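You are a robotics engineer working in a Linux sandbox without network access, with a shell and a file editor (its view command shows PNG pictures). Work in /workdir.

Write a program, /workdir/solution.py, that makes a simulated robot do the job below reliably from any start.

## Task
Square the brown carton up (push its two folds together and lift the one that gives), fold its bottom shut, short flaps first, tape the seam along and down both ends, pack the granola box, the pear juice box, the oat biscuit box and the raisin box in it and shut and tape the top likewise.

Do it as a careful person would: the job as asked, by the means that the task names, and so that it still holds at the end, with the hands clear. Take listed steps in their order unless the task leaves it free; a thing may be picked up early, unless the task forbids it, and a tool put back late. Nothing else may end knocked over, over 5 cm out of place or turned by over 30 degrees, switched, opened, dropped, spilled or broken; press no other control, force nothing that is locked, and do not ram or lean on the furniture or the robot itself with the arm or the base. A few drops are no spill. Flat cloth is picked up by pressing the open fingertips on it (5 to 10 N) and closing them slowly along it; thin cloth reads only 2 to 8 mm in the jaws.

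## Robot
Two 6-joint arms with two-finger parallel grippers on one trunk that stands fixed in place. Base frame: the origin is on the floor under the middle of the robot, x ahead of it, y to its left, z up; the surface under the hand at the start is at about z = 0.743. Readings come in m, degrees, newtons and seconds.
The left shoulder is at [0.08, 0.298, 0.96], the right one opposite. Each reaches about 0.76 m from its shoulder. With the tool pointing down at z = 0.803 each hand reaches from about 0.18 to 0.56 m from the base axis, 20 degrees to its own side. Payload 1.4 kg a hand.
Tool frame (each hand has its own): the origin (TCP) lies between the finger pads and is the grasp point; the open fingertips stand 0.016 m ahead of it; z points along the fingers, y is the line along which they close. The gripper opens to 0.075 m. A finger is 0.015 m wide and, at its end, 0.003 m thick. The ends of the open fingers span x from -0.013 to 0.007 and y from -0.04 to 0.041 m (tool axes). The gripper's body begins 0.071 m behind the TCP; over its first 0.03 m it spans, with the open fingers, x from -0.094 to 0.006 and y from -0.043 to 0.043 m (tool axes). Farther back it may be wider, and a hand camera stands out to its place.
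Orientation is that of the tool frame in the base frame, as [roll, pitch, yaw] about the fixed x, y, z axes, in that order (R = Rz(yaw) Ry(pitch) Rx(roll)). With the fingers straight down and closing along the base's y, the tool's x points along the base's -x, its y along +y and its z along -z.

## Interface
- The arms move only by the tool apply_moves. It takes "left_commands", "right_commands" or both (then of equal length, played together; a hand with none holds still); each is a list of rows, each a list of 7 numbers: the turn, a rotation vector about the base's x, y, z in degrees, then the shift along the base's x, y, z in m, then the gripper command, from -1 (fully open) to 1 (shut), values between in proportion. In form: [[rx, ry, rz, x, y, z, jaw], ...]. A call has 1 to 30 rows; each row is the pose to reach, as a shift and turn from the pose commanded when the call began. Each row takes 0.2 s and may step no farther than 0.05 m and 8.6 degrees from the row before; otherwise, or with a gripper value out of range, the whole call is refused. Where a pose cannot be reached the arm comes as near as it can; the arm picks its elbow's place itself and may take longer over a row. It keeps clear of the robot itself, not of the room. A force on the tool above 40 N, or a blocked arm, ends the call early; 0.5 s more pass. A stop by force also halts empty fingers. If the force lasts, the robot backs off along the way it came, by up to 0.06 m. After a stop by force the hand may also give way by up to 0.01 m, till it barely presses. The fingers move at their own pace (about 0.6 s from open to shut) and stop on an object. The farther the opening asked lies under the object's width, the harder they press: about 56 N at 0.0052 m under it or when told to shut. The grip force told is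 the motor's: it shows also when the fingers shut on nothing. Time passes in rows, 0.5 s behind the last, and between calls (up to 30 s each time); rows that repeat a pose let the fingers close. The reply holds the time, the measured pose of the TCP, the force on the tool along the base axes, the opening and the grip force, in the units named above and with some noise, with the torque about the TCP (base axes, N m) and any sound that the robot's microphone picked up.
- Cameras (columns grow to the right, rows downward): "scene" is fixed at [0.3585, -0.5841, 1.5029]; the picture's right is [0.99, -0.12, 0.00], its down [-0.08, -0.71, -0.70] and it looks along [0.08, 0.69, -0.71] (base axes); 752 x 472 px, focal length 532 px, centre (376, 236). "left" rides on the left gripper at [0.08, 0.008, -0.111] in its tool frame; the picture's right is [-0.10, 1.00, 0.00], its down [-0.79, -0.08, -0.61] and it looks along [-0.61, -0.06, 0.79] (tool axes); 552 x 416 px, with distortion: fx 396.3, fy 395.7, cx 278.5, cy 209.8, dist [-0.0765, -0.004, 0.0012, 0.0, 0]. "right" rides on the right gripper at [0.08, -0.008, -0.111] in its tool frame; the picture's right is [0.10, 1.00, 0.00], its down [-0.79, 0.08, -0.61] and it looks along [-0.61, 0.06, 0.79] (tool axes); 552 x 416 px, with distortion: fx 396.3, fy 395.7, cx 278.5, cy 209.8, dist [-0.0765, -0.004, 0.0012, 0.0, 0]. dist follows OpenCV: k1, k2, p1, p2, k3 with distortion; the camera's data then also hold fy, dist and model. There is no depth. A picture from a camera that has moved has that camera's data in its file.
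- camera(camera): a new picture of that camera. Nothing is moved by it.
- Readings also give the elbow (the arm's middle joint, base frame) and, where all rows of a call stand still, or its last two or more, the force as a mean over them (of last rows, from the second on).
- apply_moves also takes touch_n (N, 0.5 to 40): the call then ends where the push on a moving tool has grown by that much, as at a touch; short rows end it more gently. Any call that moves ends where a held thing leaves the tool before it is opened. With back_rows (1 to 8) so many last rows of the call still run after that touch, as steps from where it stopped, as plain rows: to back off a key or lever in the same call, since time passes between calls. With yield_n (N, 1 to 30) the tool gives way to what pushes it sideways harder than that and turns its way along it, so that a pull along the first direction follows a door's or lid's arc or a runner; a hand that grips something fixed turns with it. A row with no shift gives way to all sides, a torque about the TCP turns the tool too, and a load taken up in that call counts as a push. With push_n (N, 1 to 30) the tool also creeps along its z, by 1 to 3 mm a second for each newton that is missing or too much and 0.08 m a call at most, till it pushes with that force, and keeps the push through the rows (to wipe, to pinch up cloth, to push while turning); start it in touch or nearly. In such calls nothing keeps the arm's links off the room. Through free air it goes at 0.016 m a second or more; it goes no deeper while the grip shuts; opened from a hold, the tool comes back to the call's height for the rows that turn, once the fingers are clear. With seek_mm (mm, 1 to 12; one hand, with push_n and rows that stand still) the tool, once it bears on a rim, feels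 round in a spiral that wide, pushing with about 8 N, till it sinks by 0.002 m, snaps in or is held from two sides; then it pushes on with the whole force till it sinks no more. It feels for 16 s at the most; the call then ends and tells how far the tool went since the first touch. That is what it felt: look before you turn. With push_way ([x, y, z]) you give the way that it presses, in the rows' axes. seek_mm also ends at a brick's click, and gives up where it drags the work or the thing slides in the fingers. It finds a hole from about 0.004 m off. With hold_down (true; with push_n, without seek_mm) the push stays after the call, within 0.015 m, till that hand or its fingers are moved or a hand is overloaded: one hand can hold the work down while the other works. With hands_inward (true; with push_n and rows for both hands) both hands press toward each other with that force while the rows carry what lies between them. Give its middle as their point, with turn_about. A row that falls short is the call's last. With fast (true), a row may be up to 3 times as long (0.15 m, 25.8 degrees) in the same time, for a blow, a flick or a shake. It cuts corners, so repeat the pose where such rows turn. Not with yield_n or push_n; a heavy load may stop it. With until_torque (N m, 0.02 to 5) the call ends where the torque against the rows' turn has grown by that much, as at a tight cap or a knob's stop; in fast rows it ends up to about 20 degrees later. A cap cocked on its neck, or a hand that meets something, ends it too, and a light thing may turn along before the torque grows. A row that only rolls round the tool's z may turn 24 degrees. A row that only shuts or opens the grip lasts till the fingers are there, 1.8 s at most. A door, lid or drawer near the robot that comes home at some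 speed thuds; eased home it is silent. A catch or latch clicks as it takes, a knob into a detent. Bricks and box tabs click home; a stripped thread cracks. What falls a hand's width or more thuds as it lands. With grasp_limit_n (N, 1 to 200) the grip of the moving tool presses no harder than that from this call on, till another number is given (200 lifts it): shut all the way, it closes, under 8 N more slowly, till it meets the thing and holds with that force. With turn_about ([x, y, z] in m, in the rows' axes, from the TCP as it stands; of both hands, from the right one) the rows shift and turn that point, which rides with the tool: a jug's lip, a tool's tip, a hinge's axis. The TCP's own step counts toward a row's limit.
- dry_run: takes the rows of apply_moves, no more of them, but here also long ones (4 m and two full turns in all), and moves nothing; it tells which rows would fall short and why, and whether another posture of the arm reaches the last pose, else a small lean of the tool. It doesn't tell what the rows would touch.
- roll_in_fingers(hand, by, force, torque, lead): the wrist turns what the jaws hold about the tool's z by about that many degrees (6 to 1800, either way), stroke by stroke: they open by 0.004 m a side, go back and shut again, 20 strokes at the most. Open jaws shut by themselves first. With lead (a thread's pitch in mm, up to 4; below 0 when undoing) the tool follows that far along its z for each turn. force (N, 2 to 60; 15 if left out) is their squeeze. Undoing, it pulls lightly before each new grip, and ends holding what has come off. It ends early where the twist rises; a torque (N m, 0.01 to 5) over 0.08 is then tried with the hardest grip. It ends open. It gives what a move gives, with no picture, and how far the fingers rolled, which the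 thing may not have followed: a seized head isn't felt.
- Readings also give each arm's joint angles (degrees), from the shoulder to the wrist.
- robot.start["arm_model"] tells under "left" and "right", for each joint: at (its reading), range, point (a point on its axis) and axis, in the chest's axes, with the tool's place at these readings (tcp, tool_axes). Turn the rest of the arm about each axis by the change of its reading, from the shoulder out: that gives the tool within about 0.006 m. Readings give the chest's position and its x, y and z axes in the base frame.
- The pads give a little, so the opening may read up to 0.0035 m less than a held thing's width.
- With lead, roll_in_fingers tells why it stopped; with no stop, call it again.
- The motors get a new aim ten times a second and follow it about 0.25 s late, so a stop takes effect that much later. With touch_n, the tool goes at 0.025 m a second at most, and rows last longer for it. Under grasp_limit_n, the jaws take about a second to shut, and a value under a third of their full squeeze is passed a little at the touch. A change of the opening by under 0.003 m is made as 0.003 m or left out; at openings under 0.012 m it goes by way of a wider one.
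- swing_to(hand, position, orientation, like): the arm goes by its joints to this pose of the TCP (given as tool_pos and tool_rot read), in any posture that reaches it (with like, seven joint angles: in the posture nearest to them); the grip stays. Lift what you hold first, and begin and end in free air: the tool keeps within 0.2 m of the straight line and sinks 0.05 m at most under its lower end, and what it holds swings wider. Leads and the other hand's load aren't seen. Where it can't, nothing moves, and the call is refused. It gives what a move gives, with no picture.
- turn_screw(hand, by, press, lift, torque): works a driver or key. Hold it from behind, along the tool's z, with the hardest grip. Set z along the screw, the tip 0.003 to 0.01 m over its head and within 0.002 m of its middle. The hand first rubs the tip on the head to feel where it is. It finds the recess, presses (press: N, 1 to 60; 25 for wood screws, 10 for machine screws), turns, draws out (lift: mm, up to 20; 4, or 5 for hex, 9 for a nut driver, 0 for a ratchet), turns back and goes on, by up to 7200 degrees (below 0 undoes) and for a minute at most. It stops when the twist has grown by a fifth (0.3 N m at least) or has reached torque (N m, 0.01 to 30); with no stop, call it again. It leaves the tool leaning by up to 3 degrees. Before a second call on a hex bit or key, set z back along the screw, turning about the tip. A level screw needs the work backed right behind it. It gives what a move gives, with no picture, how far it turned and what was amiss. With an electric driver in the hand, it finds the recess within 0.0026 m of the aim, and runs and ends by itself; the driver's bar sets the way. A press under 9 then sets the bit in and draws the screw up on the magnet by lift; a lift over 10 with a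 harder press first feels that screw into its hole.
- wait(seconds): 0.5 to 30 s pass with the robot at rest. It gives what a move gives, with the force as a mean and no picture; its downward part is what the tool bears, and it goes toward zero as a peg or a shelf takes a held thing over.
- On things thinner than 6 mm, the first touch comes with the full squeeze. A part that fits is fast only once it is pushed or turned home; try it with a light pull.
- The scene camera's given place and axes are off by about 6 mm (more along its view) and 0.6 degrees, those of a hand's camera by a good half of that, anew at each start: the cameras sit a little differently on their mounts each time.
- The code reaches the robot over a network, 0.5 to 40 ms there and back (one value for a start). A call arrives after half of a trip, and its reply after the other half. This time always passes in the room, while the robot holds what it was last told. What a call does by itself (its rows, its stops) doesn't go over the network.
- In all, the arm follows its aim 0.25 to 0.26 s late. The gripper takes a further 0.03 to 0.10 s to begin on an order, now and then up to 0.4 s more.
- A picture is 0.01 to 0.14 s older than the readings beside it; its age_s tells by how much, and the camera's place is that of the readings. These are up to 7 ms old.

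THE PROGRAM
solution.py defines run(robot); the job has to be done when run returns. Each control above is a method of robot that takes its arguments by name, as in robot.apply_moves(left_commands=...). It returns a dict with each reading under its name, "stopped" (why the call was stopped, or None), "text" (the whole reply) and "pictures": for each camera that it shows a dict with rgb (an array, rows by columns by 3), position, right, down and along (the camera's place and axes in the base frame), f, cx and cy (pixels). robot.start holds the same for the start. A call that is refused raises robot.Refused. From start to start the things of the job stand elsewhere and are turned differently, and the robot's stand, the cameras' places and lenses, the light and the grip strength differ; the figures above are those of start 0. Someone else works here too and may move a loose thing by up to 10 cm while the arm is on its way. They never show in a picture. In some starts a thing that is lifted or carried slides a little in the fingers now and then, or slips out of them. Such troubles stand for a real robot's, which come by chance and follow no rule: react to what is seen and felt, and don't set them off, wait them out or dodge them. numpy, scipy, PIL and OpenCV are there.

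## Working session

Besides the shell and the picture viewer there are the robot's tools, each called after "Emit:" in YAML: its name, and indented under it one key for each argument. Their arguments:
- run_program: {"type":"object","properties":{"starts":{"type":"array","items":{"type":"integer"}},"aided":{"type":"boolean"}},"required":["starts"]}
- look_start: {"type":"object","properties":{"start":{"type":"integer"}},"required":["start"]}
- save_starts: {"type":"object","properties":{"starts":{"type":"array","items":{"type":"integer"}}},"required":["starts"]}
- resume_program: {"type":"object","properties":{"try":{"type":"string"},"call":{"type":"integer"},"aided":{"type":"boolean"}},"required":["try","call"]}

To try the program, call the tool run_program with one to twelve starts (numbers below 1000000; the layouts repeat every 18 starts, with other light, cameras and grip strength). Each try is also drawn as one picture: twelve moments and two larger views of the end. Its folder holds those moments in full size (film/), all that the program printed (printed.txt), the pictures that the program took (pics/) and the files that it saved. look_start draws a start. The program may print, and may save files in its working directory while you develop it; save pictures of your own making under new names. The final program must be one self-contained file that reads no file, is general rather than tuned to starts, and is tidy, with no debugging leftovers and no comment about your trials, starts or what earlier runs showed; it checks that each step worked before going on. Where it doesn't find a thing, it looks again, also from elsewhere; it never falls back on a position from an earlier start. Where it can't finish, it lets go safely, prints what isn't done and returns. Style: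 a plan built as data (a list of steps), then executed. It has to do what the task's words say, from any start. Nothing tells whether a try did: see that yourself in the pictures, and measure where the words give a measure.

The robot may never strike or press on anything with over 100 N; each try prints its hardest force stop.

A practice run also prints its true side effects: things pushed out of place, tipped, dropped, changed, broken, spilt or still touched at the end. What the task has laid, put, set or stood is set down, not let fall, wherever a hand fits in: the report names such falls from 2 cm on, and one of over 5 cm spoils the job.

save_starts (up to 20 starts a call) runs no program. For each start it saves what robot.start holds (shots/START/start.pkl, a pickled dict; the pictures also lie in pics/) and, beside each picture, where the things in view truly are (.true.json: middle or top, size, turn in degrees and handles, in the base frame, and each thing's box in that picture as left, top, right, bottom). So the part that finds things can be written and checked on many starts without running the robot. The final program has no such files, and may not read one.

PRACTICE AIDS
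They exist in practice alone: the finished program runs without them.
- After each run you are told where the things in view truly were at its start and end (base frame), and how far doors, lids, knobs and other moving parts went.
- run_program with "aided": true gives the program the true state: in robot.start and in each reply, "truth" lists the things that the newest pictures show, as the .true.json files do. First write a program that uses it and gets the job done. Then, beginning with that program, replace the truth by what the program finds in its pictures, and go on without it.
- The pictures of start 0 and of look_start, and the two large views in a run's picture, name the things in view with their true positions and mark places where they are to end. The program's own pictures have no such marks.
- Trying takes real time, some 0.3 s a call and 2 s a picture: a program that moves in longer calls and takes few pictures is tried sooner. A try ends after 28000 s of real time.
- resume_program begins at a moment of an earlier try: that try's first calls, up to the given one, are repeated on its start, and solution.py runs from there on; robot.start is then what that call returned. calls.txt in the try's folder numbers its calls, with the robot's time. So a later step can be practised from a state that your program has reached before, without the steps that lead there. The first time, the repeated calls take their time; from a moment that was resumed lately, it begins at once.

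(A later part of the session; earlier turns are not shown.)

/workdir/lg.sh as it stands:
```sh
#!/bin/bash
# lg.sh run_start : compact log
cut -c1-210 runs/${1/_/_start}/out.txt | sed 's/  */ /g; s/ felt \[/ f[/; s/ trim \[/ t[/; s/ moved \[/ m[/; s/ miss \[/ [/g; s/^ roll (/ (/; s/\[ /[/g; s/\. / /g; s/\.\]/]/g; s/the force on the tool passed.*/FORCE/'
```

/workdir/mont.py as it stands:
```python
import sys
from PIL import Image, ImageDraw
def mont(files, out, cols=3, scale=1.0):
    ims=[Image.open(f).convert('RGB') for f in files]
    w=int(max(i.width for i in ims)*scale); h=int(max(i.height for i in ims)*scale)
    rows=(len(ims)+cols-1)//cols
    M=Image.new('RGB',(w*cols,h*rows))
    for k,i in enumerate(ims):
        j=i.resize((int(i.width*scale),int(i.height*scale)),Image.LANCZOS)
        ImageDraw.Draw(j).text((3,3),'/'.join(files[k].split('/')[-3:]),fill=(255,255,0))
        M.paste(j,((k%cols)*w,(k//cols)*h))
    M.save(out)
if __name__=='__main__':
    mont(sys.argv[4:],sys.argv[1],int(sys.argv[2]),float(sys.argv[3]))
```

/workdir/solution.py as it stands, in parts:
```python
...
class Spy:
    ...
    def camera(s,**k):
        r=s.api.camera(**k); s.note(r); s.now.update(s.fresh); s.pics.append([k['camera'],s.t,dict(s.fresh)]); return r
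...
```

```bash
cd /workdir && grep -h '!!' runs/082_start*/out.txt | grep -v "heard" | cut -c1-420; ls runs/082_start0; cat runs/082_start0/printed.txt | cut -c1-300 | head; ./lg.sh 082_3 | head -60
```

```text
   !! 53.8 apply_moves ['stopped in row 12 (left hand): the force on the tool passed its limit at 40 N (the readings are from after the stop); the commanded pose is now the measured one']
   !! 74.5 apply_moves ['stopped in row 12 (left hand): the force on the tool passed its limit at 40 N (the readings are from after the stop); the commanded pose is now the measured one']
   !! 639.4 apply_moves ["right hand out of reach, approached as far as the arm can: row 8 (row 8: the arm would meet the robot's body; short by 0.008 m and 1.0 degrees)"]
   !! 207.8 apply_moves ['stopped in row 2 (left hand): the force on the tool passed its limit at 40 N (the readings are from after the stop); the commanded pose is now the measured one']
calls.txt
film
film.png
log.pkl
out.txt
pics
pics.pkl
printed.txt
solution.py
== mark survey 16.4 cpu 5
gran 2,-6,-1 | pear 3,-6,-1 | oat 1,-9,2 | rais 2,-7,5 | z -5 {'left': array([1 , 5.5, -2 ]), 'right': array([1 , -2.6, 3.7])}
 peek#14 t=16 | err [-1 -9 -8] -1 wall 2.0 
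 > choose_station (0.45 -0.38 -10) -> (0.45 -0.38 -10) spare 0.006
 > pick_up raisin box (0.54 -0.10 274) off 0.000 dip 45
 locate raisin box 7 0.43 13
 spot raisin box gran 2,-6,-1 | pear 3,-6,-1 | oat 1,-9,2 | rais 2,-7,5 | z -5
 locate raisin box 19 0.82 35
 spot raisin box gran 2,-6,-1 | pear 3,-6,-1 | oat 1,-9,2 | rais 3,-8,3 | z -5
square the carton up: the raisin box was not where it had been
 see#33 t=55 [0.448 -0.377] yaw -10 skew -88 n0 f0 l0 r0 sup 0.78/116 | err [-4 -9 -8] -1 wall 2.0 
 > choose_station (0.45 -0.38 -10) -> (0.45 -0.38 -10) spare 0.006
 > pick_up raisin box (0.54 -0.10 272) off 0.000 dip 45
 locate raisin box 7 0.42 13
 spot raisin box gran 2,-6,-1 | pear 3,-6,-1 | oat 1,-9,2 | rais 3,-8,3 | z -5
 locate raisin box 25 0.82 36
 spot raisin box gran 2,-6,-1 | pear 3,-6,-1 | oat 1,-9,2 | rais 3,-7,3 | z -5
square the carton up: the raisin box was not where it had been
 see#52 t=90 [0.448 -0.377] yaw -10 skew -88 n0 f0 l0 r0 sup 0.78/116 | err [-4 -9 -8] -1 wall 2.0 
 > choose_station (0.45 -0.38 -10) -> (0.45 -0.38 -10) spare 0.006
 > pick_up raisin box (0.54 -0.10 272) off 0.000 dip 45
 locate raisin box 7 0.42 13
 spot raisin box gran 2,-6,-1 | pear 3,-6,-1 | oat 1,-9,2 | rais 3,-7,3 | z -5
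 locate raisin box 19 0.82 37
 spot raisin box gran 2,-6,-1 | pear 3,-6,-1 | oat 1,-9,2 | rais 3,-7,1 | z -5
square the carton up: the raisin box was not where it had been
 see#71 t=125 [0.448 -0.376] yaw -10 skew -88 n0 f0 l0 r0 sup 0.78/116 | err [-4 -9 -8] -1 wall 2.0 
 > choose_station (0.45 -0.38 -10) -> (0.45 -0.38 -10) spare 0.006
 > pick_up raisin box (0.54 -0.10 270) off 0.000 dip 45
 locate raisin box 7 0.41 14
 spot raisin box gran 2,-6,-1 | pear 3,-6,-1 | oat 1,-9,2 | rais 3,-7,1 | z -5
 locate raisin box 19 0.82 46
 spot raisin box gran 2,-6,-1 | pear 3,-6,-1 | oat 1,-9,2 | rais 4,-4,3 | tape 2,-7,1 | z -5
square the carton up: the raisin box was not where it had been
 see#90 t=160 [0.448 -0.377] yaw -10 skew -88 n0 f0 l0 r0 sup 0.78/116 | err [-4 -9 -8] -1 wall 2.0 
 > choose_station (0.45 -0.38 -10) -> (0.45 -0.38 -10) spare 0.006
 > pick_up raisin box (0.54 -0.10 272) off 0.000 dip 45
 locate raisin box 7 0.76 15
 spot raisin box gran 2,-6,-1 | pear 3,-6,-1 | oat 1,-9,2 | rais 19,-7,-0 | tape 2,-7,1 | z -5
 > put_down (0.40 0.17 -20)
 locate oat biscuit box 13 0.87 34
 spot oat biscuit box gran 2,-6,-1 | pear 3,-6,-1 | oat 3,-4,-1 | rais -14,-4,-1 | tape 2,-7,1 | leaf -4,-10,0 | z -5
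 locate oat biscuit box 13 0.86 28
 spot oat biscuit box gran 2,-6,-1 | pear 3,-6,-1 | oat 3,-6,-2 | rais -14,-4,-1 | tape 2,-7,1 | leaf -4,-10,0 | z -5
 > drag_box oat biscuit box (0.65 -0.10 -8) -> (0.62 0.02 -12)
 !! 207.8 apply_moves ['stopped in row 2 (left hand): FORCE
square the carton up: the arms stopped short: stopped in row 2 (left hand): FORCE
 see#99 t=221 [0.448 -0.376] yaw -10 skew -88 n0 f0 l0 r0 sup 0.78/115 | err [-4 -9 -8] -1 wall 2.0 
GAVE UP (Failed) at square
== mark end 221.3 cpu 26
```

```bash
cd /workdir && awk '$2>186 && $2<212' runs/082_start3/calls.txt | tr '\n' ';'; cat src/d_things.py | sed -n 1,271p
```

```text
149 186.4 s apply_moves;150 187.8 s apply_moves;151 192.6 s apply_moves;152 192.6 s camera;153 192.7 s camera;154 193.8 s apply_moves;155 195.9 s apply_moves;156 198.7 s apply_moves;157 200.0 s apply_moves;158 200.0 s camera;159 200.1 s camera;160 206.5 s apply_moves;161 207.8 s apply_moves;162 208.6 s swing_to;163 209.3 s swing_to;164 210.8 s apply_moves;
# ---------------------------------------------------------------- the things and how they look

LENGTH, WIDTH, HEIGHT, FLAP = 0.244, 0.174, 0.101, 0.085     # the carton, between its creases
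CARD = 0.0035
FLAT, GUN, LEAFLET = 'flat carton', 'tape gun', 'leaflet'
BOXES = ['granola box', 'pear juice box', 'oat biscuit box', 'raisin box']
SIZE = {'granola box': vec(0.095, 0.055, 0.036), 'pear juice box': vec(0.09, 0.05, 0.036),
        'oat biscuit box': vec(0.10, 0.052, 0.03), 'raisin box': vec(0.07, 0.048, 0.024),
        FLAT: vec(0.41, 0.27, 0.013), GUN: vec(0.307, 0.125, 0.058), LEAFLET: vec(0.42, 0.193, 0.265)}
# Parts of the gun as it lies on its side: x runs from the handle to the head, y toward the roll.
HANDLE, HANDLE_SIZE = vec(-0.09, -0.0185, 0.029), vec(0.125, 0.022, 0.026)
ROLL, ROLL_RADIUS, HUB_RADIUS = vec(0.032, 0.0075, 0.029), 0.055, 0.037
ROLLER, ROLLER_RADIUS = vec(0.141, -0.05, 0.029), 0.0125
# Lowest and highest tones, measured from the tone of the table.
COLOUR = {'table': [(-0.45, -0.06, -0.075), (0.3, 0.075, 0.1)],
          'card': [(-1.9, 0.08, 0.05), (0.0, 0.36, 0.5)],
          FLAT: [(-0.85, 0.11, 0.12), (-0.1, 0.27, 0.38)],
          GUN: [(-2, 0.5, -0.18), (0.3, 2, 0.2)],
          'granola box': [(-2, 0.2, 0.66), (0.3, 0.6, 2)],
          'pear juice box': [(-2, -1, 0.1), (0.3, -0.16, 2)],
          'oat biscuit box': [(-2, -1, -1), (0.3, -0.15, -0.32)],
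          'raisin box': [(-2, 0.22, -1.2), (0.3, 1.2, -0.24)]}


def looks_like(name, tones):
    low, high = COLOUR[name]
    return np.all((tones > low) & (tones < high), axis=-1)


def cuboid(block):
    """The top and the four sides of a block."""
    x, y, z = (block.R * block.size).T
    low = block.centre - (x + y + z) / 2
    return np.array([panel(low + z, x, y), panel(low, x, z), panel(low, y, z), panel(low + y, x, z), panel(low + x, y, z)])


def rim(centre, radius):
    """A level circle, made of narrow panels."""
    corners = [centre + 1.01 * radius * Rz(a)[:, 0] for a in np.linspace(0, 360, 17)]
    return np.array([panel(a, b - a, 0.0005 * np.cross(UP, unit(b - a))) for a, b in zip(corners, corners[1:])])


@dataclass
class Thing:
    """Something that lies on the table; place is the middle of its underside."""
    name: str
    place: np.ndarray
    yaw: float

    def at(self, local):
        return self.place + local @ Rz(self.yaw).T

    def blocks(self):
        size, R = SIZE[self.name], Rz(self.yaw)
        if self.name == GUN:
            return [Block(self.at(HANDLE), R, HANDLE_SIZE), Block(self.at(ROLL), R, vec(0.1, 0.1, 0.058)),
                    Block(self.at(ROLLER + vec(-0.025, 0.015, 0)), R, vec(0.075, 0.055, 0.058))]
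        if self.name == LEAFLET:
            return [Block(self.at(vec(0, -0.02, 0.13)), R @ Rx(-30), vec(0.42, 0.01, 0.305)),
                    Block(self.at(vec(0, 0.04, 0.07)), R, vec(0.36, 0.11, 0.14))]
        return [Block(self.at(UP * size / 2), R, size)]

    def panels(self):
        if self.name == FLAT:
            return self.at(np.array([panel(vec(-0.205, -0.132, 0.007), vec(0.166, 0, 0.005), 0.264 * EY),
                                     panel(vec(-0.033, -0.1355, 0.013), 0.236 * EX, 0.271 * EY)]))
        if self.name == LEAFLET:
            return self.at(panel(vec(-0.21, -0.0965, 0.003), 0.42 * EX, vec(0, 0.153, 0.26)))[None]
        if self.name == GUN:
            rims = [rim(self.at(ROLL + 0.025 * UP), radius) for radius in (ROLL_RADIUS, HUB_RADIUS)]
            return np.concatenate([cuboid(self.blocks()[0]), *rims])
        return cuboid(self.blocks()[0])

    def covers(self, points, margin=0.0):
        """Which points of the plan lie on the thing's coloured parts."""
        local = ((points - self.place) @ Rz(self.yaw))[..., :2]
        if self.name == GUN:
            return (np.all(np.abs(local - HANDLE[:2]) < HANDLE_SIZE[:2] / 2 + 0.005 + margin, axis=-1)
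                    | (np.linalg.norm(local - ROLL[:2], axis=-1) < HUB_RADIUS + margin))
        return np.all(np.abs(local) < SIZE[self.name][:2] / 2 + margin, axis=-1)


CELL = 0.005
GRID = np.stack(np.meshgrid(np.arange(-0.1, 1.15, CELL), np.arange(-1.0, 0.9, CELL), 0.0, indexing='ij'), axis=-1)[:, :, 0]


def top_view(views, name, z):
    """For each cell of the plan at height z, the share of the views that see a colour there, and their number."""
    cells = GRID + z * UP
    votes, count = np.zeros((2, *GRID.shape[:2]), np.float32)
    for view in views:
        shown = view.shows(cells)
        votes += shown * looks_like(name, sample(view.tones, view.project(cells)))
        count += shown
    return votes / np.maximum(count, 1), count


def best_overlay(name, inside, around, z, yaws):
    """The thing laid where its outline best separates the map `inside` from the map `around`."""
    half = int(np.linalg.norm(SIZE[name][:2]) / 2 / CELL) + 6
    local = GRID[:2 * half + 1, :2 * half + 1] - GRID[half, half]
    results = []
    for yaw in yaws:
        thing = Thing(name, ZERO, yaw)
        body = thing.covers(local)
        border = thing.covers(local, 0.025) & ~body
        score = (cv2.filter2D(inside, -1, np.float32(body / body.sum() - 0.5 * border / border.sum()))
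                 + cv2.filter2D(around, -1, np.float32(0.5 * border / border.sum() - 0.5 * body / body.sum())))
        results.append((score.max(), Thing(name, GRID.reshape(-1, 3)[score.argmax()] + z * UP, yaw)))
    return max(results, key=lambda result: result[0])


def table_top(evidence, z):
    """The rectangle of the plan that holds the most evidence of being table."""
    points, weights = GRID[::2, ::2].reshape(-1, 3), evidence[::2, ::2].ravel()
    marks, results = np.arange(-1.5, 1.5, 0.01), []
    for yaw in range(-44, 46):
        local = points @ Rz(yaw)
        middle = np.average(local, axis=0, weights=weights > 0.5)
        spans = [(middle[0] - 0.15, middle[0] + 0.05), None]
        for axis in (1, 0, 1):
            band = (local[:, 1 - axis] > spans[1 - axis][0]) & (local[:, 1 - axis] < spans[1 - axis][1])
            total = np.r_[0, np.cumsum(np.histogram(local[band, axis], marks, weights=weights[band] - 0.02)[0])]
            end = np.argmax(total - np.minimum.accumulate(total))
            begin = end - np.argmin(total[end::-1])
            spans[axis] = marks[begin], marks[end]
        results.append((total[end] - total[begin], yaw, np.array(spans + [(z - 0.2, z)])))
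    _, yaw, spans = max(results, key=lambda result: result[0])
    return Block(Rz(yaw) @ spans.mean(axis=1), Rz(yaw), spans[:, 1] - spans[:, 0])


def patches(view, name, z):
    """Patches of a box's colour that lie on the table: (area, pixel, whether all of it is in view), largest first."""
    mask = cv2.morphologyEx(np.uint8(looks_like(name, view.tones)) * view.free, cv2.MORPH_OPEN, np.ones((2, 2)))
    count, labels = cv2.connectedComponents(cv2.dilate(mask, np.ones((11, 11))))
    found, table = [], looks_like('table', view.tones)
    for label in np.argsort(-np.bincount(labels[mask > 0], minlength=count))[:min(count - 1, 6)]:
        hull = cv2.convexHull(np.argwhere((labels == label) & (mask > 0))[:, ::-1])[:, 0]
        ground = view.at_height(hull, z)
        area = cv2.contourArea(np.float32(ground[:, :2]))
        ring = ground.mean(axis=0) + np.array([Rz(a)[:, 0] for a in range(0, 360, 10)]) * 0.085
        on_table = sample(np.uint8(table), view.project(ring)[None])[0][view.shows(ring)]
        if 0.0006 < area < 0.016 and on_table.sum() > 0.25 * len(on_table) and ground[:, 0].mean() < 0.95:
            whole = view.shows(view.at_height(hull + 3 * np.sign(hull - hull.mean(axis=0)), z)).all()
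            found.append((area, (hull.min(axis=0) + hull.max(axis=0)) / 2, whole))
    return sorted(found, key=lambda patch: -patch[0])


class Eyes:
    """The three cameras, with what has been learnt of their colour cast and their pose errors."""

    def __init__(self):
        self.white = {camera: np.zeros(3, np.float32) for camera in ('scene', *SIDE)}
        self.error = {camera: np.zeros(6) for camera in self.white}

    def adjust(self, view):
        view.tones -= self.white[view.camera]
        view.correct(self.error[view.camera])
        return view

    @staticmethod
    def doubt(views, shared=0.0):
        """Each view's pose is a little off on its own; `shared` adds the error that a camera has in all its views."""
        own = [np.repeat((1.6, 0.003) if view.camera in SIDE else (0.15, 0.002), 3) for view in views]
        columns = [np.diag(np.concatenate(own))]
        for camera in sorted({view.camera for view in views}) if shared else ():
            size = shared * np.repeat((3.0, 0.002) if camera in SIDE else (0.45, 0.0045), 3)
            columns.append(np.vstack([np.diag(size) * (view.camera == camera) for view in views]))
        return np.hstack(columns)

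    def learn_white(self, views, z):
        cells = GRID[80:170:2, 100:260:2].reshape(-1, 3) + z * UP
        for camera in self.white:
            tones = np.vstack([sample(view.tones, view.project(cells)[None])[0][view.shows(cells)]
                               for view in views if view.camera == camera])
            if len(tones) > 100:
                low, high = np.percentile(tones[:, 0], (78, 96))
                self.white[camera] = np.median(tones[(tones[:, 0] >= low) & (tones[:, 0] <= high)], axis=0)
        for view in views:
            view.tones -= self.white[view.camera]

    def align_on_boxes(self, views, z):
        """Rough places of the boxes, and rough errors of the views, from the middles of their colours."""
        sightings = [(i, name, *found[0][1:]) for i, view in enumerate(views) for name in BOXES
                     if (found := patches(view, name, z + 0.02))]
        names = [name for name in BOXES if any(s[1] == name for s in sightings)]
        first = [np.median([views[i].at_height(pixel, z + 0.02)[:2] for i, n, pixel, _ in sightings if n == name], axis=0)
                 for name in names]
        doubt = self.doubt(views, 1.0)

        def split(x):
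            return (dict(zip(names, np.c_[x[doubt.shape[1]:].reshape(-1, 2), [z] * len(names)])),
                    (doubt @ x[:doubt.shape[1]]).reshape(-1, 6))

        def misses(x):
            places, errors = split(x)
            off = np.array([(views[i].project(places[name] + 0.02 * UP, errors[i]) - pixel) / (4 if whole else 20)
                            for i, name, pixel, whole in sightings]).ravel()
            return np.r_[off / (1 + off ** 2 / 4) ** 0.35, x[:doubt.shape[1]]]

        start = np.r_[np.zeros(doubt.shape[1]), np.ravel(first)]
        return split(optimize.least_squares(misses, start, x_scale='jac', max_nfev=15).x)

    def fit_things(self, views, things, spread=(0.01, 4.0), rise=0.001, shared=0.0):
        """Things moved to where their edges are seen; they rise or sink together."""
        def moved(x):
            return [Thing(t.name, t.place + vec(dx, dy, x[0]), t.yaw + turn)
                    for t, (dx, dy, turn) in zip(things, x[1:].reshape(-1, 3))]

        fit = fit_model(views, lambda x: np.concatenate([t.panels() for t in moved(x)]), np.zeros(1 + 3 * len(things)),
                        [rise] + [spread[0], spread[0], spread[1]] * len(things), self.doubt(views, shared),
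                        lambda tones: ~looks_like('table', np.maximum(tones, (-0.4, -9, -9))))
        return moved(fit.values), fit

    def best_of(self, views, guesses, spread):
        results = [self.fit_things(views, [guess], spread) for guess in guesses]
        things, fit = max(results, key=lambda result: result[1].evidence * result[1].support)
        return things[0], fit

    def locate(self, views, name, z, *guesses):
        """A box or the gun, found by its colour and fitted by its edges; None where it is not seen."""
        if name == GUN:
            red = top_view(views, GUN, z + 0.047)[0]
            guesses += (best_overlay(GUN, red, 0 * red, z, range(0, 360, 6))[1],)
        else:
            seen = [view.at_height(pixel, z + 0.02) for view in views for _, pixel, _ in patches(view, name, z + 0.02)[:2]]
            places = [p for i, p in enumerate(seen) if all(norm(p - earlier) > 0.012 for earlier in seen[:i])]
            guesses += tuple(Thing(name, p - 0.02 * UP, yaw) for p in places for yaw in range(0, 180, 30))
        if guesses:
            thing, fit = self.best_of(views, guesses, (0.008, 8))
            print('   locate', name, len(guesses), round(fit.support, 2), round(fit.evidence))
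            if fit.support > 0.45 and fit.evidence > 5:
                return thing
        return None

    def survey(self, views, z):
        """Everything on the table, and the table's outline; learns the cameras' errors on the way."""
        self.learn_white(views, z)
        places, rough = self.align_on_boxes(views, z)
        for view, error in zip(views, rough):
            view.correct(error)
        things = []
        for name, place in places.items():
            near = sorted((v for v in views if v.shows(place)), key=lambda v: np.linalg.norm(v.place - place))[:4]
            if near:
                things.append(self.best_of(near, [Thing(name, place, yaw) for yaw in range(0, 180, 30)], (0.008, 10))[0])
        bare = top_view(views, 'table', z)[0]
        score, flat = best_overlay(FLAT, top_view(views, FLAT, z + 0.01)[0], bare, z, range(-160, 20, 4))
        if score > 0.5:
            things.append(self.best_of(views, [flat, replace(flat, yaw=flat.yaw + 180)], (0.01, 3))[0])
        if not things:
            return {}, None
        things, fit = self.fit_things(views, things, (0.005, 2), 0.006, 0.3)
        z = things[0].place[2]
        for view, error in zip(views, fit.errors):
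            view.correct(error)
        for camera in self.error:
            self.error[camera] = np.mean([e for v, e in zip(views, rough + fit.errors) if v.camera == camera], axis=0)
        bare, seen = top_view(views, 'table', z)
        score, gun = best_overlay(GUN, top_view(views, GUN, z + 0.047)[0], 0 * bare, z, range(0, 360, 6))
        if score > 0.3:
            things.append(self.best_of(views, [gun], (0.008, 5))[0])
        known = np.any([thing.covers(GRID, 0.0 if thing.name == FLAT else 0.03) for thing in things], axis=0)
        table = table_top(np.where(known, 0.3, (2 * bare - 1) * np.minimum(seen, 2) / 2), z)
        strange = np.float32((1 - bare) * (seen > 0) * ~known * (table.distance(GRID + table.centre * UP) < -0.015))
        score, leaflet = best_overlay(LEAFLET, strange, bare, z, heading(table.R[:, 0]) - vec(82, 90, 98))
        if score > 0.2:
            guesses = [replace(leaflet, place=leaflet.at(vec(x, y, 0))) for x in (-0.06, 0, 0.06) for y in (-0.04, 0)]
            things.append(self.best_of(views, guesses, (0.02, 5))[0])
        return {thing.name: thing for thing in things}, table
```

```bash
cd /workdir && cat > dev/probe.py <<'EOF'
def run(robot):
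    open('out.txt','w').write(robot.start['text'])
    for c in ('scene','left','right'): robot.camera(camera=c)
EOF
cp dev/probe.py solution.py
```

```text
(no output)
```

Emit:
resume_program:
  try: "082_start0"
  call: 38
  aided: true

```text
start 0: the program ran to its end; ended at 54 s after 3 calls; force stops 1, the hardest at 40 N; side effects: bp carton right is still touched; picture: runs/084_start0/film.png
truly, at the start (base frame, m): brown carton middle [0.381, 0.049, 0.745], turned -70.0 degrees; granola box middle [0.296, 0.315, 0.761], turned -62.0 degrees; brown carton inside top [0.339, 0.034, 0.831], turned -70.0 degrees; pear juice box middle [0.433, 0.293, 0.761], turned -133.0 degrees; oat biscuit box middle [0.577, 0.228, 0.758], turned -107.0 degrees; raisin box middle [0.52, 0.382, 0.755], turned -83.0 degrees; brown carton front bottom flap middle [0.293, 0.017, 0.745], turned to 0.0 degrees (shut 90.0, open 0.0); brown carton left bottom flap middle [0.284, 0.051, 0.752], turned to 0.0 degrees (shut 90.0, open 0.0); brown carton left wall middle [0.369, 0.082, 0.752], turned to 2.0 degrees (shut 90.0, open 0.0); brown carton back bottom flap middle [0.351, -0.143, 0.754], turned to 0.0 degrees (shut 90.0, open 0.0); brown carton right bottom flap middle [0.367, -0.174, 0.748], turned to -0.0 degrees (shut 90.0, open 0.0); brown carton back wall middle [0.439, -0.11, 0.754], turned to 178.0 degrees (shut 90.0, open 0.0); brown carton right wall middle [0.451, -0.144, 0.748], turned to 2.0 degrees (shut 90.0, open 0.0); brown carton left top flap middle [0.453, 0.113, 0.752], turned to 0.0 degrees (shut 90.0, open 0.0); brown carton front top flap middle [0.469, 0.081, 0.745], turned to 0.0 degrees (shut 90.0, open 0.0); brown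 carton back top flap middle [0.527, -0.078, 0.754], turned to 0.0 degrees (shut 90.0, open 0.0)
truly, at the end (base frame, m): brown carton middle [0.433, -0.111, 0.745], turned -89.0 degrees; granola box middle [0.296, 0.315, 0.761], turned -62.0 degrees; brown carton inside top [0.389, -0.112, 0.831], turned -89.0 degrees; pear juice box middle [0.433, 0.293, 0.761], turned -133.0 degrees; oat biscuit box middle [0.577, 0.228, 0.758], turned -107.0 degrees; raisin box middle [0.52, 0.382, 0.755], turned -83.0 degrees; brown carton left wall middle [0.433, -0.076, 0.752], turned to 2.0 degrees (shut 90.0, open 0.0); brown carton back wall middle [0.437, -0.281, 0.754], turned to 178.0 degrees (shut 90.0, open 0.0); brown carton left bottom flap middle [0.343, -0.078, 0.751], turned to 0.0 degrees (shut 90.0, open 0.0); brown carton left top flap middle [0.522, -0.075, 0.751], turned to 0.0 degrees (shut 90.0, open 0.0); brown carton back bottom flap middle [0.343, -0.283, 0.754], turned to 0.0 degrees (shut 90.0, open 0.0); brown carton back top flap middle [0.53, -0.279, 0.754], turned to 0.0 degrees (shut 90.0, open 0.0); brown carton front bottom flap middle [0.339, -0.113, 0.745], turned to 0.1 degrees (shut 90.0, open 0.0); brown carton front top flap middle [0.527, -0.11, 0.745], turned to 0.0 degrees (shut 90.0, open 0.0); red tape gun middle [0.716, -0.336, 0.772], turned 24.0 degrees; leaflet middle [0.809, 0.094, 0.876], turned -85.0 degrees
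truly, parts that move: brown carton front bottom flap turns from 90 (shut) to 0 (open) degrees: 0 at the start, 0 to 0.1 on the way, 0.1 at the end; brown carton left bottom flap turns from 90 (shut) to 0 (open) degrees: 0 at the start, 0 to 0 on the way, 0 at the end; brown carton left wall turns from 90 (shut) to 0 (open) degrees: 2 at the start, 2 to 2 on the way, 2 at the end; brown carton back bottom flap turns from 90 (shut) to 0 (open) degrees: 0 at the start, 0 to 0 on the way, 0 at the end; brown carton right bottom flap turns from 90 (shut) to 0 (open) degrees: -0 at the start, -0 to -0 on the way, -0 at the end; brown carton back wall turns from 90 (shut) to 0 (open) degrees: 178 at the start, 178 to 178 on the way, 178 at the end; brown carton right wall turns from 90 (shut) to 0 (open) degrees: 2 at the start, 2 to 2 on the way, 2 at the end; brown carton left top flap turns from 90 (shut) to 0 (open) degrees: 0 at the start, 0 to 0 on the way, 0 at the end
```

Emit:
resume_program:
  try: "082_start3"
  call: 161
  aided: true

```text
start 3: the program ran to its end; ended at 208 s after 3 calls; force stops 1, the hardest at 40 N; side effects: none; picture: runs/085_start3/film.png
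truly, at the start (base frame, m): brown carton middle [0.467, -0.284, 0.746], turned -100.0 degrees; granola box middle [0.412, -0.008, 0.762], turned 172.0 degrees; brown carton inside top [0.423, -0.276, 0.832], turned -100.0 degrees; pear juice box middle [0.474, 0.119, 0.762], turned -103.0 degrees; oat biscuit box middle [0.646, -0.093, 0.759], turned 170.0 degrees; raisin box middle [0.539, -0.097, 0.756], turned -91.0 degrees; brown carton left bottom flap middle [0.384, -0.234, 0.753], turned to 0.0 degrees (shut 90.0, open 0.0); brown carton front bottom flap middle [0.374, -0.268, 0.746], turned to 0.0 degrees (shut 90.0, open 0.0); brown carton left wall middle [0.473, -0.249, 0.753], turned to 2.0 degrees (shut 90.0, open 0.0); brown carton back bottom flap middle [0.345, -0.435, 0.755], turned to 0.0 degrees (shut 90.0, open 0.0); brown carton right bottom flap middle [0.343, -0.471, 0.749], turned to -0.0 degrees (shut 90.0, open 0.0); brown carton back wall middle [0.438, -0.451, 0.755], turned to 178.0 degrees (shut 90.0, open 0.0); brown carton left top flap middle [0.561, -0.265, 0.753], turned to 0.0 degrees (shut 90.0, open 0.0); brown carton front top flap middle [0.559, -0.3, 0.746], turned to 0.0 degrees (shut 90.0, open 0.0); brown carton right wall middle [0.431, -0.486, 0.749], turned to 2.0 degrees (shut 90.0, open 0.0); brown carton back top flap middle [0.53, -0.468, 0.755], turned to 0.0 degrees (shut 90.0, open 0.0)
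truly, at the end (base frame, m): brown carton middle [0.467, -0.284, 0.746], turned -100.0 degrees; granola box middle [0.412, -0.008, 0.762], turned 172.0 degrees; brown carton inside top [0.423, -0.276, 0.832], turned -100.0 degrees; pear juice box middle [0.474, 0.119, 0.762], turned -103.0 degrees; oat biscuit box middle [0.613, 0.026, 0.759], turned 170.0 degrees; raisin box middle [0.414, 0.179, 0.756], turned -19.0 degrees; red tape gun middle [0.41, -0.724, 0.773], turned -1.0 degrees; brown carton left wall middle [0.473, -0.249, 0.753], turned to 2.0 degrees (shut 90.0, open 0.0); brown carton right wall middle [0.431, -0.486, 0.749], turned to 2.0 degrees (shut 90.0, open 0.0); brown carton left bottom flap middle [0.384, -0.234, 0.753], turned to 0.0 degrees (shut 90.0, open 0.0); brown carton right bottom flap middle [0.343, -0.471, 0.749], turned to -0.0 degrees (shut 90.0, open 0.0); brown carton left top flap middle [0.561, -0.265, 0.753], turned to 0.0 degrees (shut 90.0, open 0.0); brown carton back wall middle [0.438, -0.451, 0.755], turned to 178.0 degrees (shut 90.0, open 0.0); brown carton front bottom flap middle [0.374, -0.268, 0.746], turned to 0.0 degrees (shut 90.0, open 0.0); brown carton back bottom flap middle [0.345, -0.435, 0.755], turned to 0.0 degrees (shut 90.0, open 0.0); brown carton front top flap middle [0.559, -0.3, 0.746], turned to 0.0 degrees (shut 90.0, open 0.0)
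truly, parts that move: brown carton left bottom flap turns from 90 (shut) to 0 (open) degrees: 0 at the start, 0 to 0 on the way, 0 at the end; brown carton front bottom flap turns from 90 (shut) to 0 (open) degrees: 0 at the start, 0 to 0 on the way, 0 at the end; brown carton left wall turns from 90 (shut) to 0 (open) degrees: 2 at the start, 2 to 2 on the way, 2 at the end; brown carton back bottom flap turns from 90 (shut) to 0 (open) degrees: 0 at the start, 0 to 0 on the way, 0 at the end; brown carton right bottom flap turns from 90 (shut) to 0 (open) degrees: -0 at the start, -0 to -0 on the way, -0 at the end; brown carton back wall turns from 90 (shut) to 0 (open) degrees: 178 at the start, 178 to 178 on the way, 178 at the end; brown carton left top flap turns from 90 (shut) to 0 (open) degrees: 0 at the start, 0 to 0 on the way, 0 at the end; brown carton front top flap turns from 90 (shut) to 0 (open) degrees: 0 at the start, 0 to 0 on the way, 0 at the end
```

```bash
cd /workdir && grep -v chest runs/084_start0/out.txt; echo; grep -v chest runs/085_start3/out.txt; python3 mont.py v/a.png 3 0.8 runs/084_start0/pics/*.png runs/085_start3/pics/*.png; ls runs/084_start0/pics
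```

```text
time_s: 53.8
left_tool_pos: [0.424, 0.0198, 0.7622]
left_tool_rot: [-133.2, 15.9, -169.5]
left_wrist_force: [-0.5, -0.2, 0.2]
left_torque: [-0.05, 0.0, 0.0]
left_opening: 0.0
left_grip_force: 0.0
left_joint angles: [24.3, 43.5, 0.0, 117.4, -21.7, 60.5, 39.0]
left_elbow: [0.2441, 0.2169, 1.1512]
right_tool_pos: [0.4349, -0.4064, 0.7593]
right_tool_rot: [178.7, -9.6, 105.7]
right_wrist_force: [0.1, -0.2, 0.2]
right_torque: [-0.07, 0.0, 0.02]
right_opening: 0.0
right_grip_force: 40.1
right_joint angles: [-24.2, 50.6, 0.0, 86.4, 48.2, 81.8, 49.8]
right_elbow: [0.2639, -0.392, 1.1281]
left joints allow a turn about the tool's z of: [160.0, -80.0]
right joints allow a turn about the tool's z of: [60.0, -170.0]
stops so far: 1, the hardest at 40 N
stopped in row 12 (left hand): the force on the tool passed its limit at 40 N (the readings are from after the stop); the commanded pose is now the measured one

time_s: 207.8
left_tool_pos: [0.4833, -0.1395, 0.7809]
left_tool_rot: [-132.5, 19.8, -176.4]
left_wrist_force: [1.5, -1.5, -0.2]
left_torque: [-0.05, 0.01, 0.04]
left_opening: 0.0
left_grip_force: 0.2
left_joint angles: [37.1, 62.8, 0.0, 71.4, 0.1, 65.8, 42.3]
left_elbow: [0.263, 0.1462, 1.0807]
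right_tool_pos: [0.4018, -0.6097, 0.7775]
right_tool_rot: [176.5, -12.1, 98.4]
right_wrist_force: [-3.5, 4.3, 4.4]
right_torque: [-0.24, -0.15, -0.06]
right_opening: 0.0
right_grip_force: 40.6
right_joint angles: [-48.5, 76.9, 0.0, 30.6, 80.8, 80.5, 32.8]
right_elbow: [0.244, -0.507, 1.02]
left joints allow a turn about the tool's z of: [160.0, -70.0]
right joints allow a turn about the tool's z of: [80.0, -150.0]
stops so far: 1, the hardest at 40 N
stopped in row 2 (left hand): the force on the tool passed its limit at 40 N (the readings are from after the stop); the commanded pose is now the measured one
048_scene.json
048_scene.png
049_left.json
049_left.png
050_right.json
050_right.png
```

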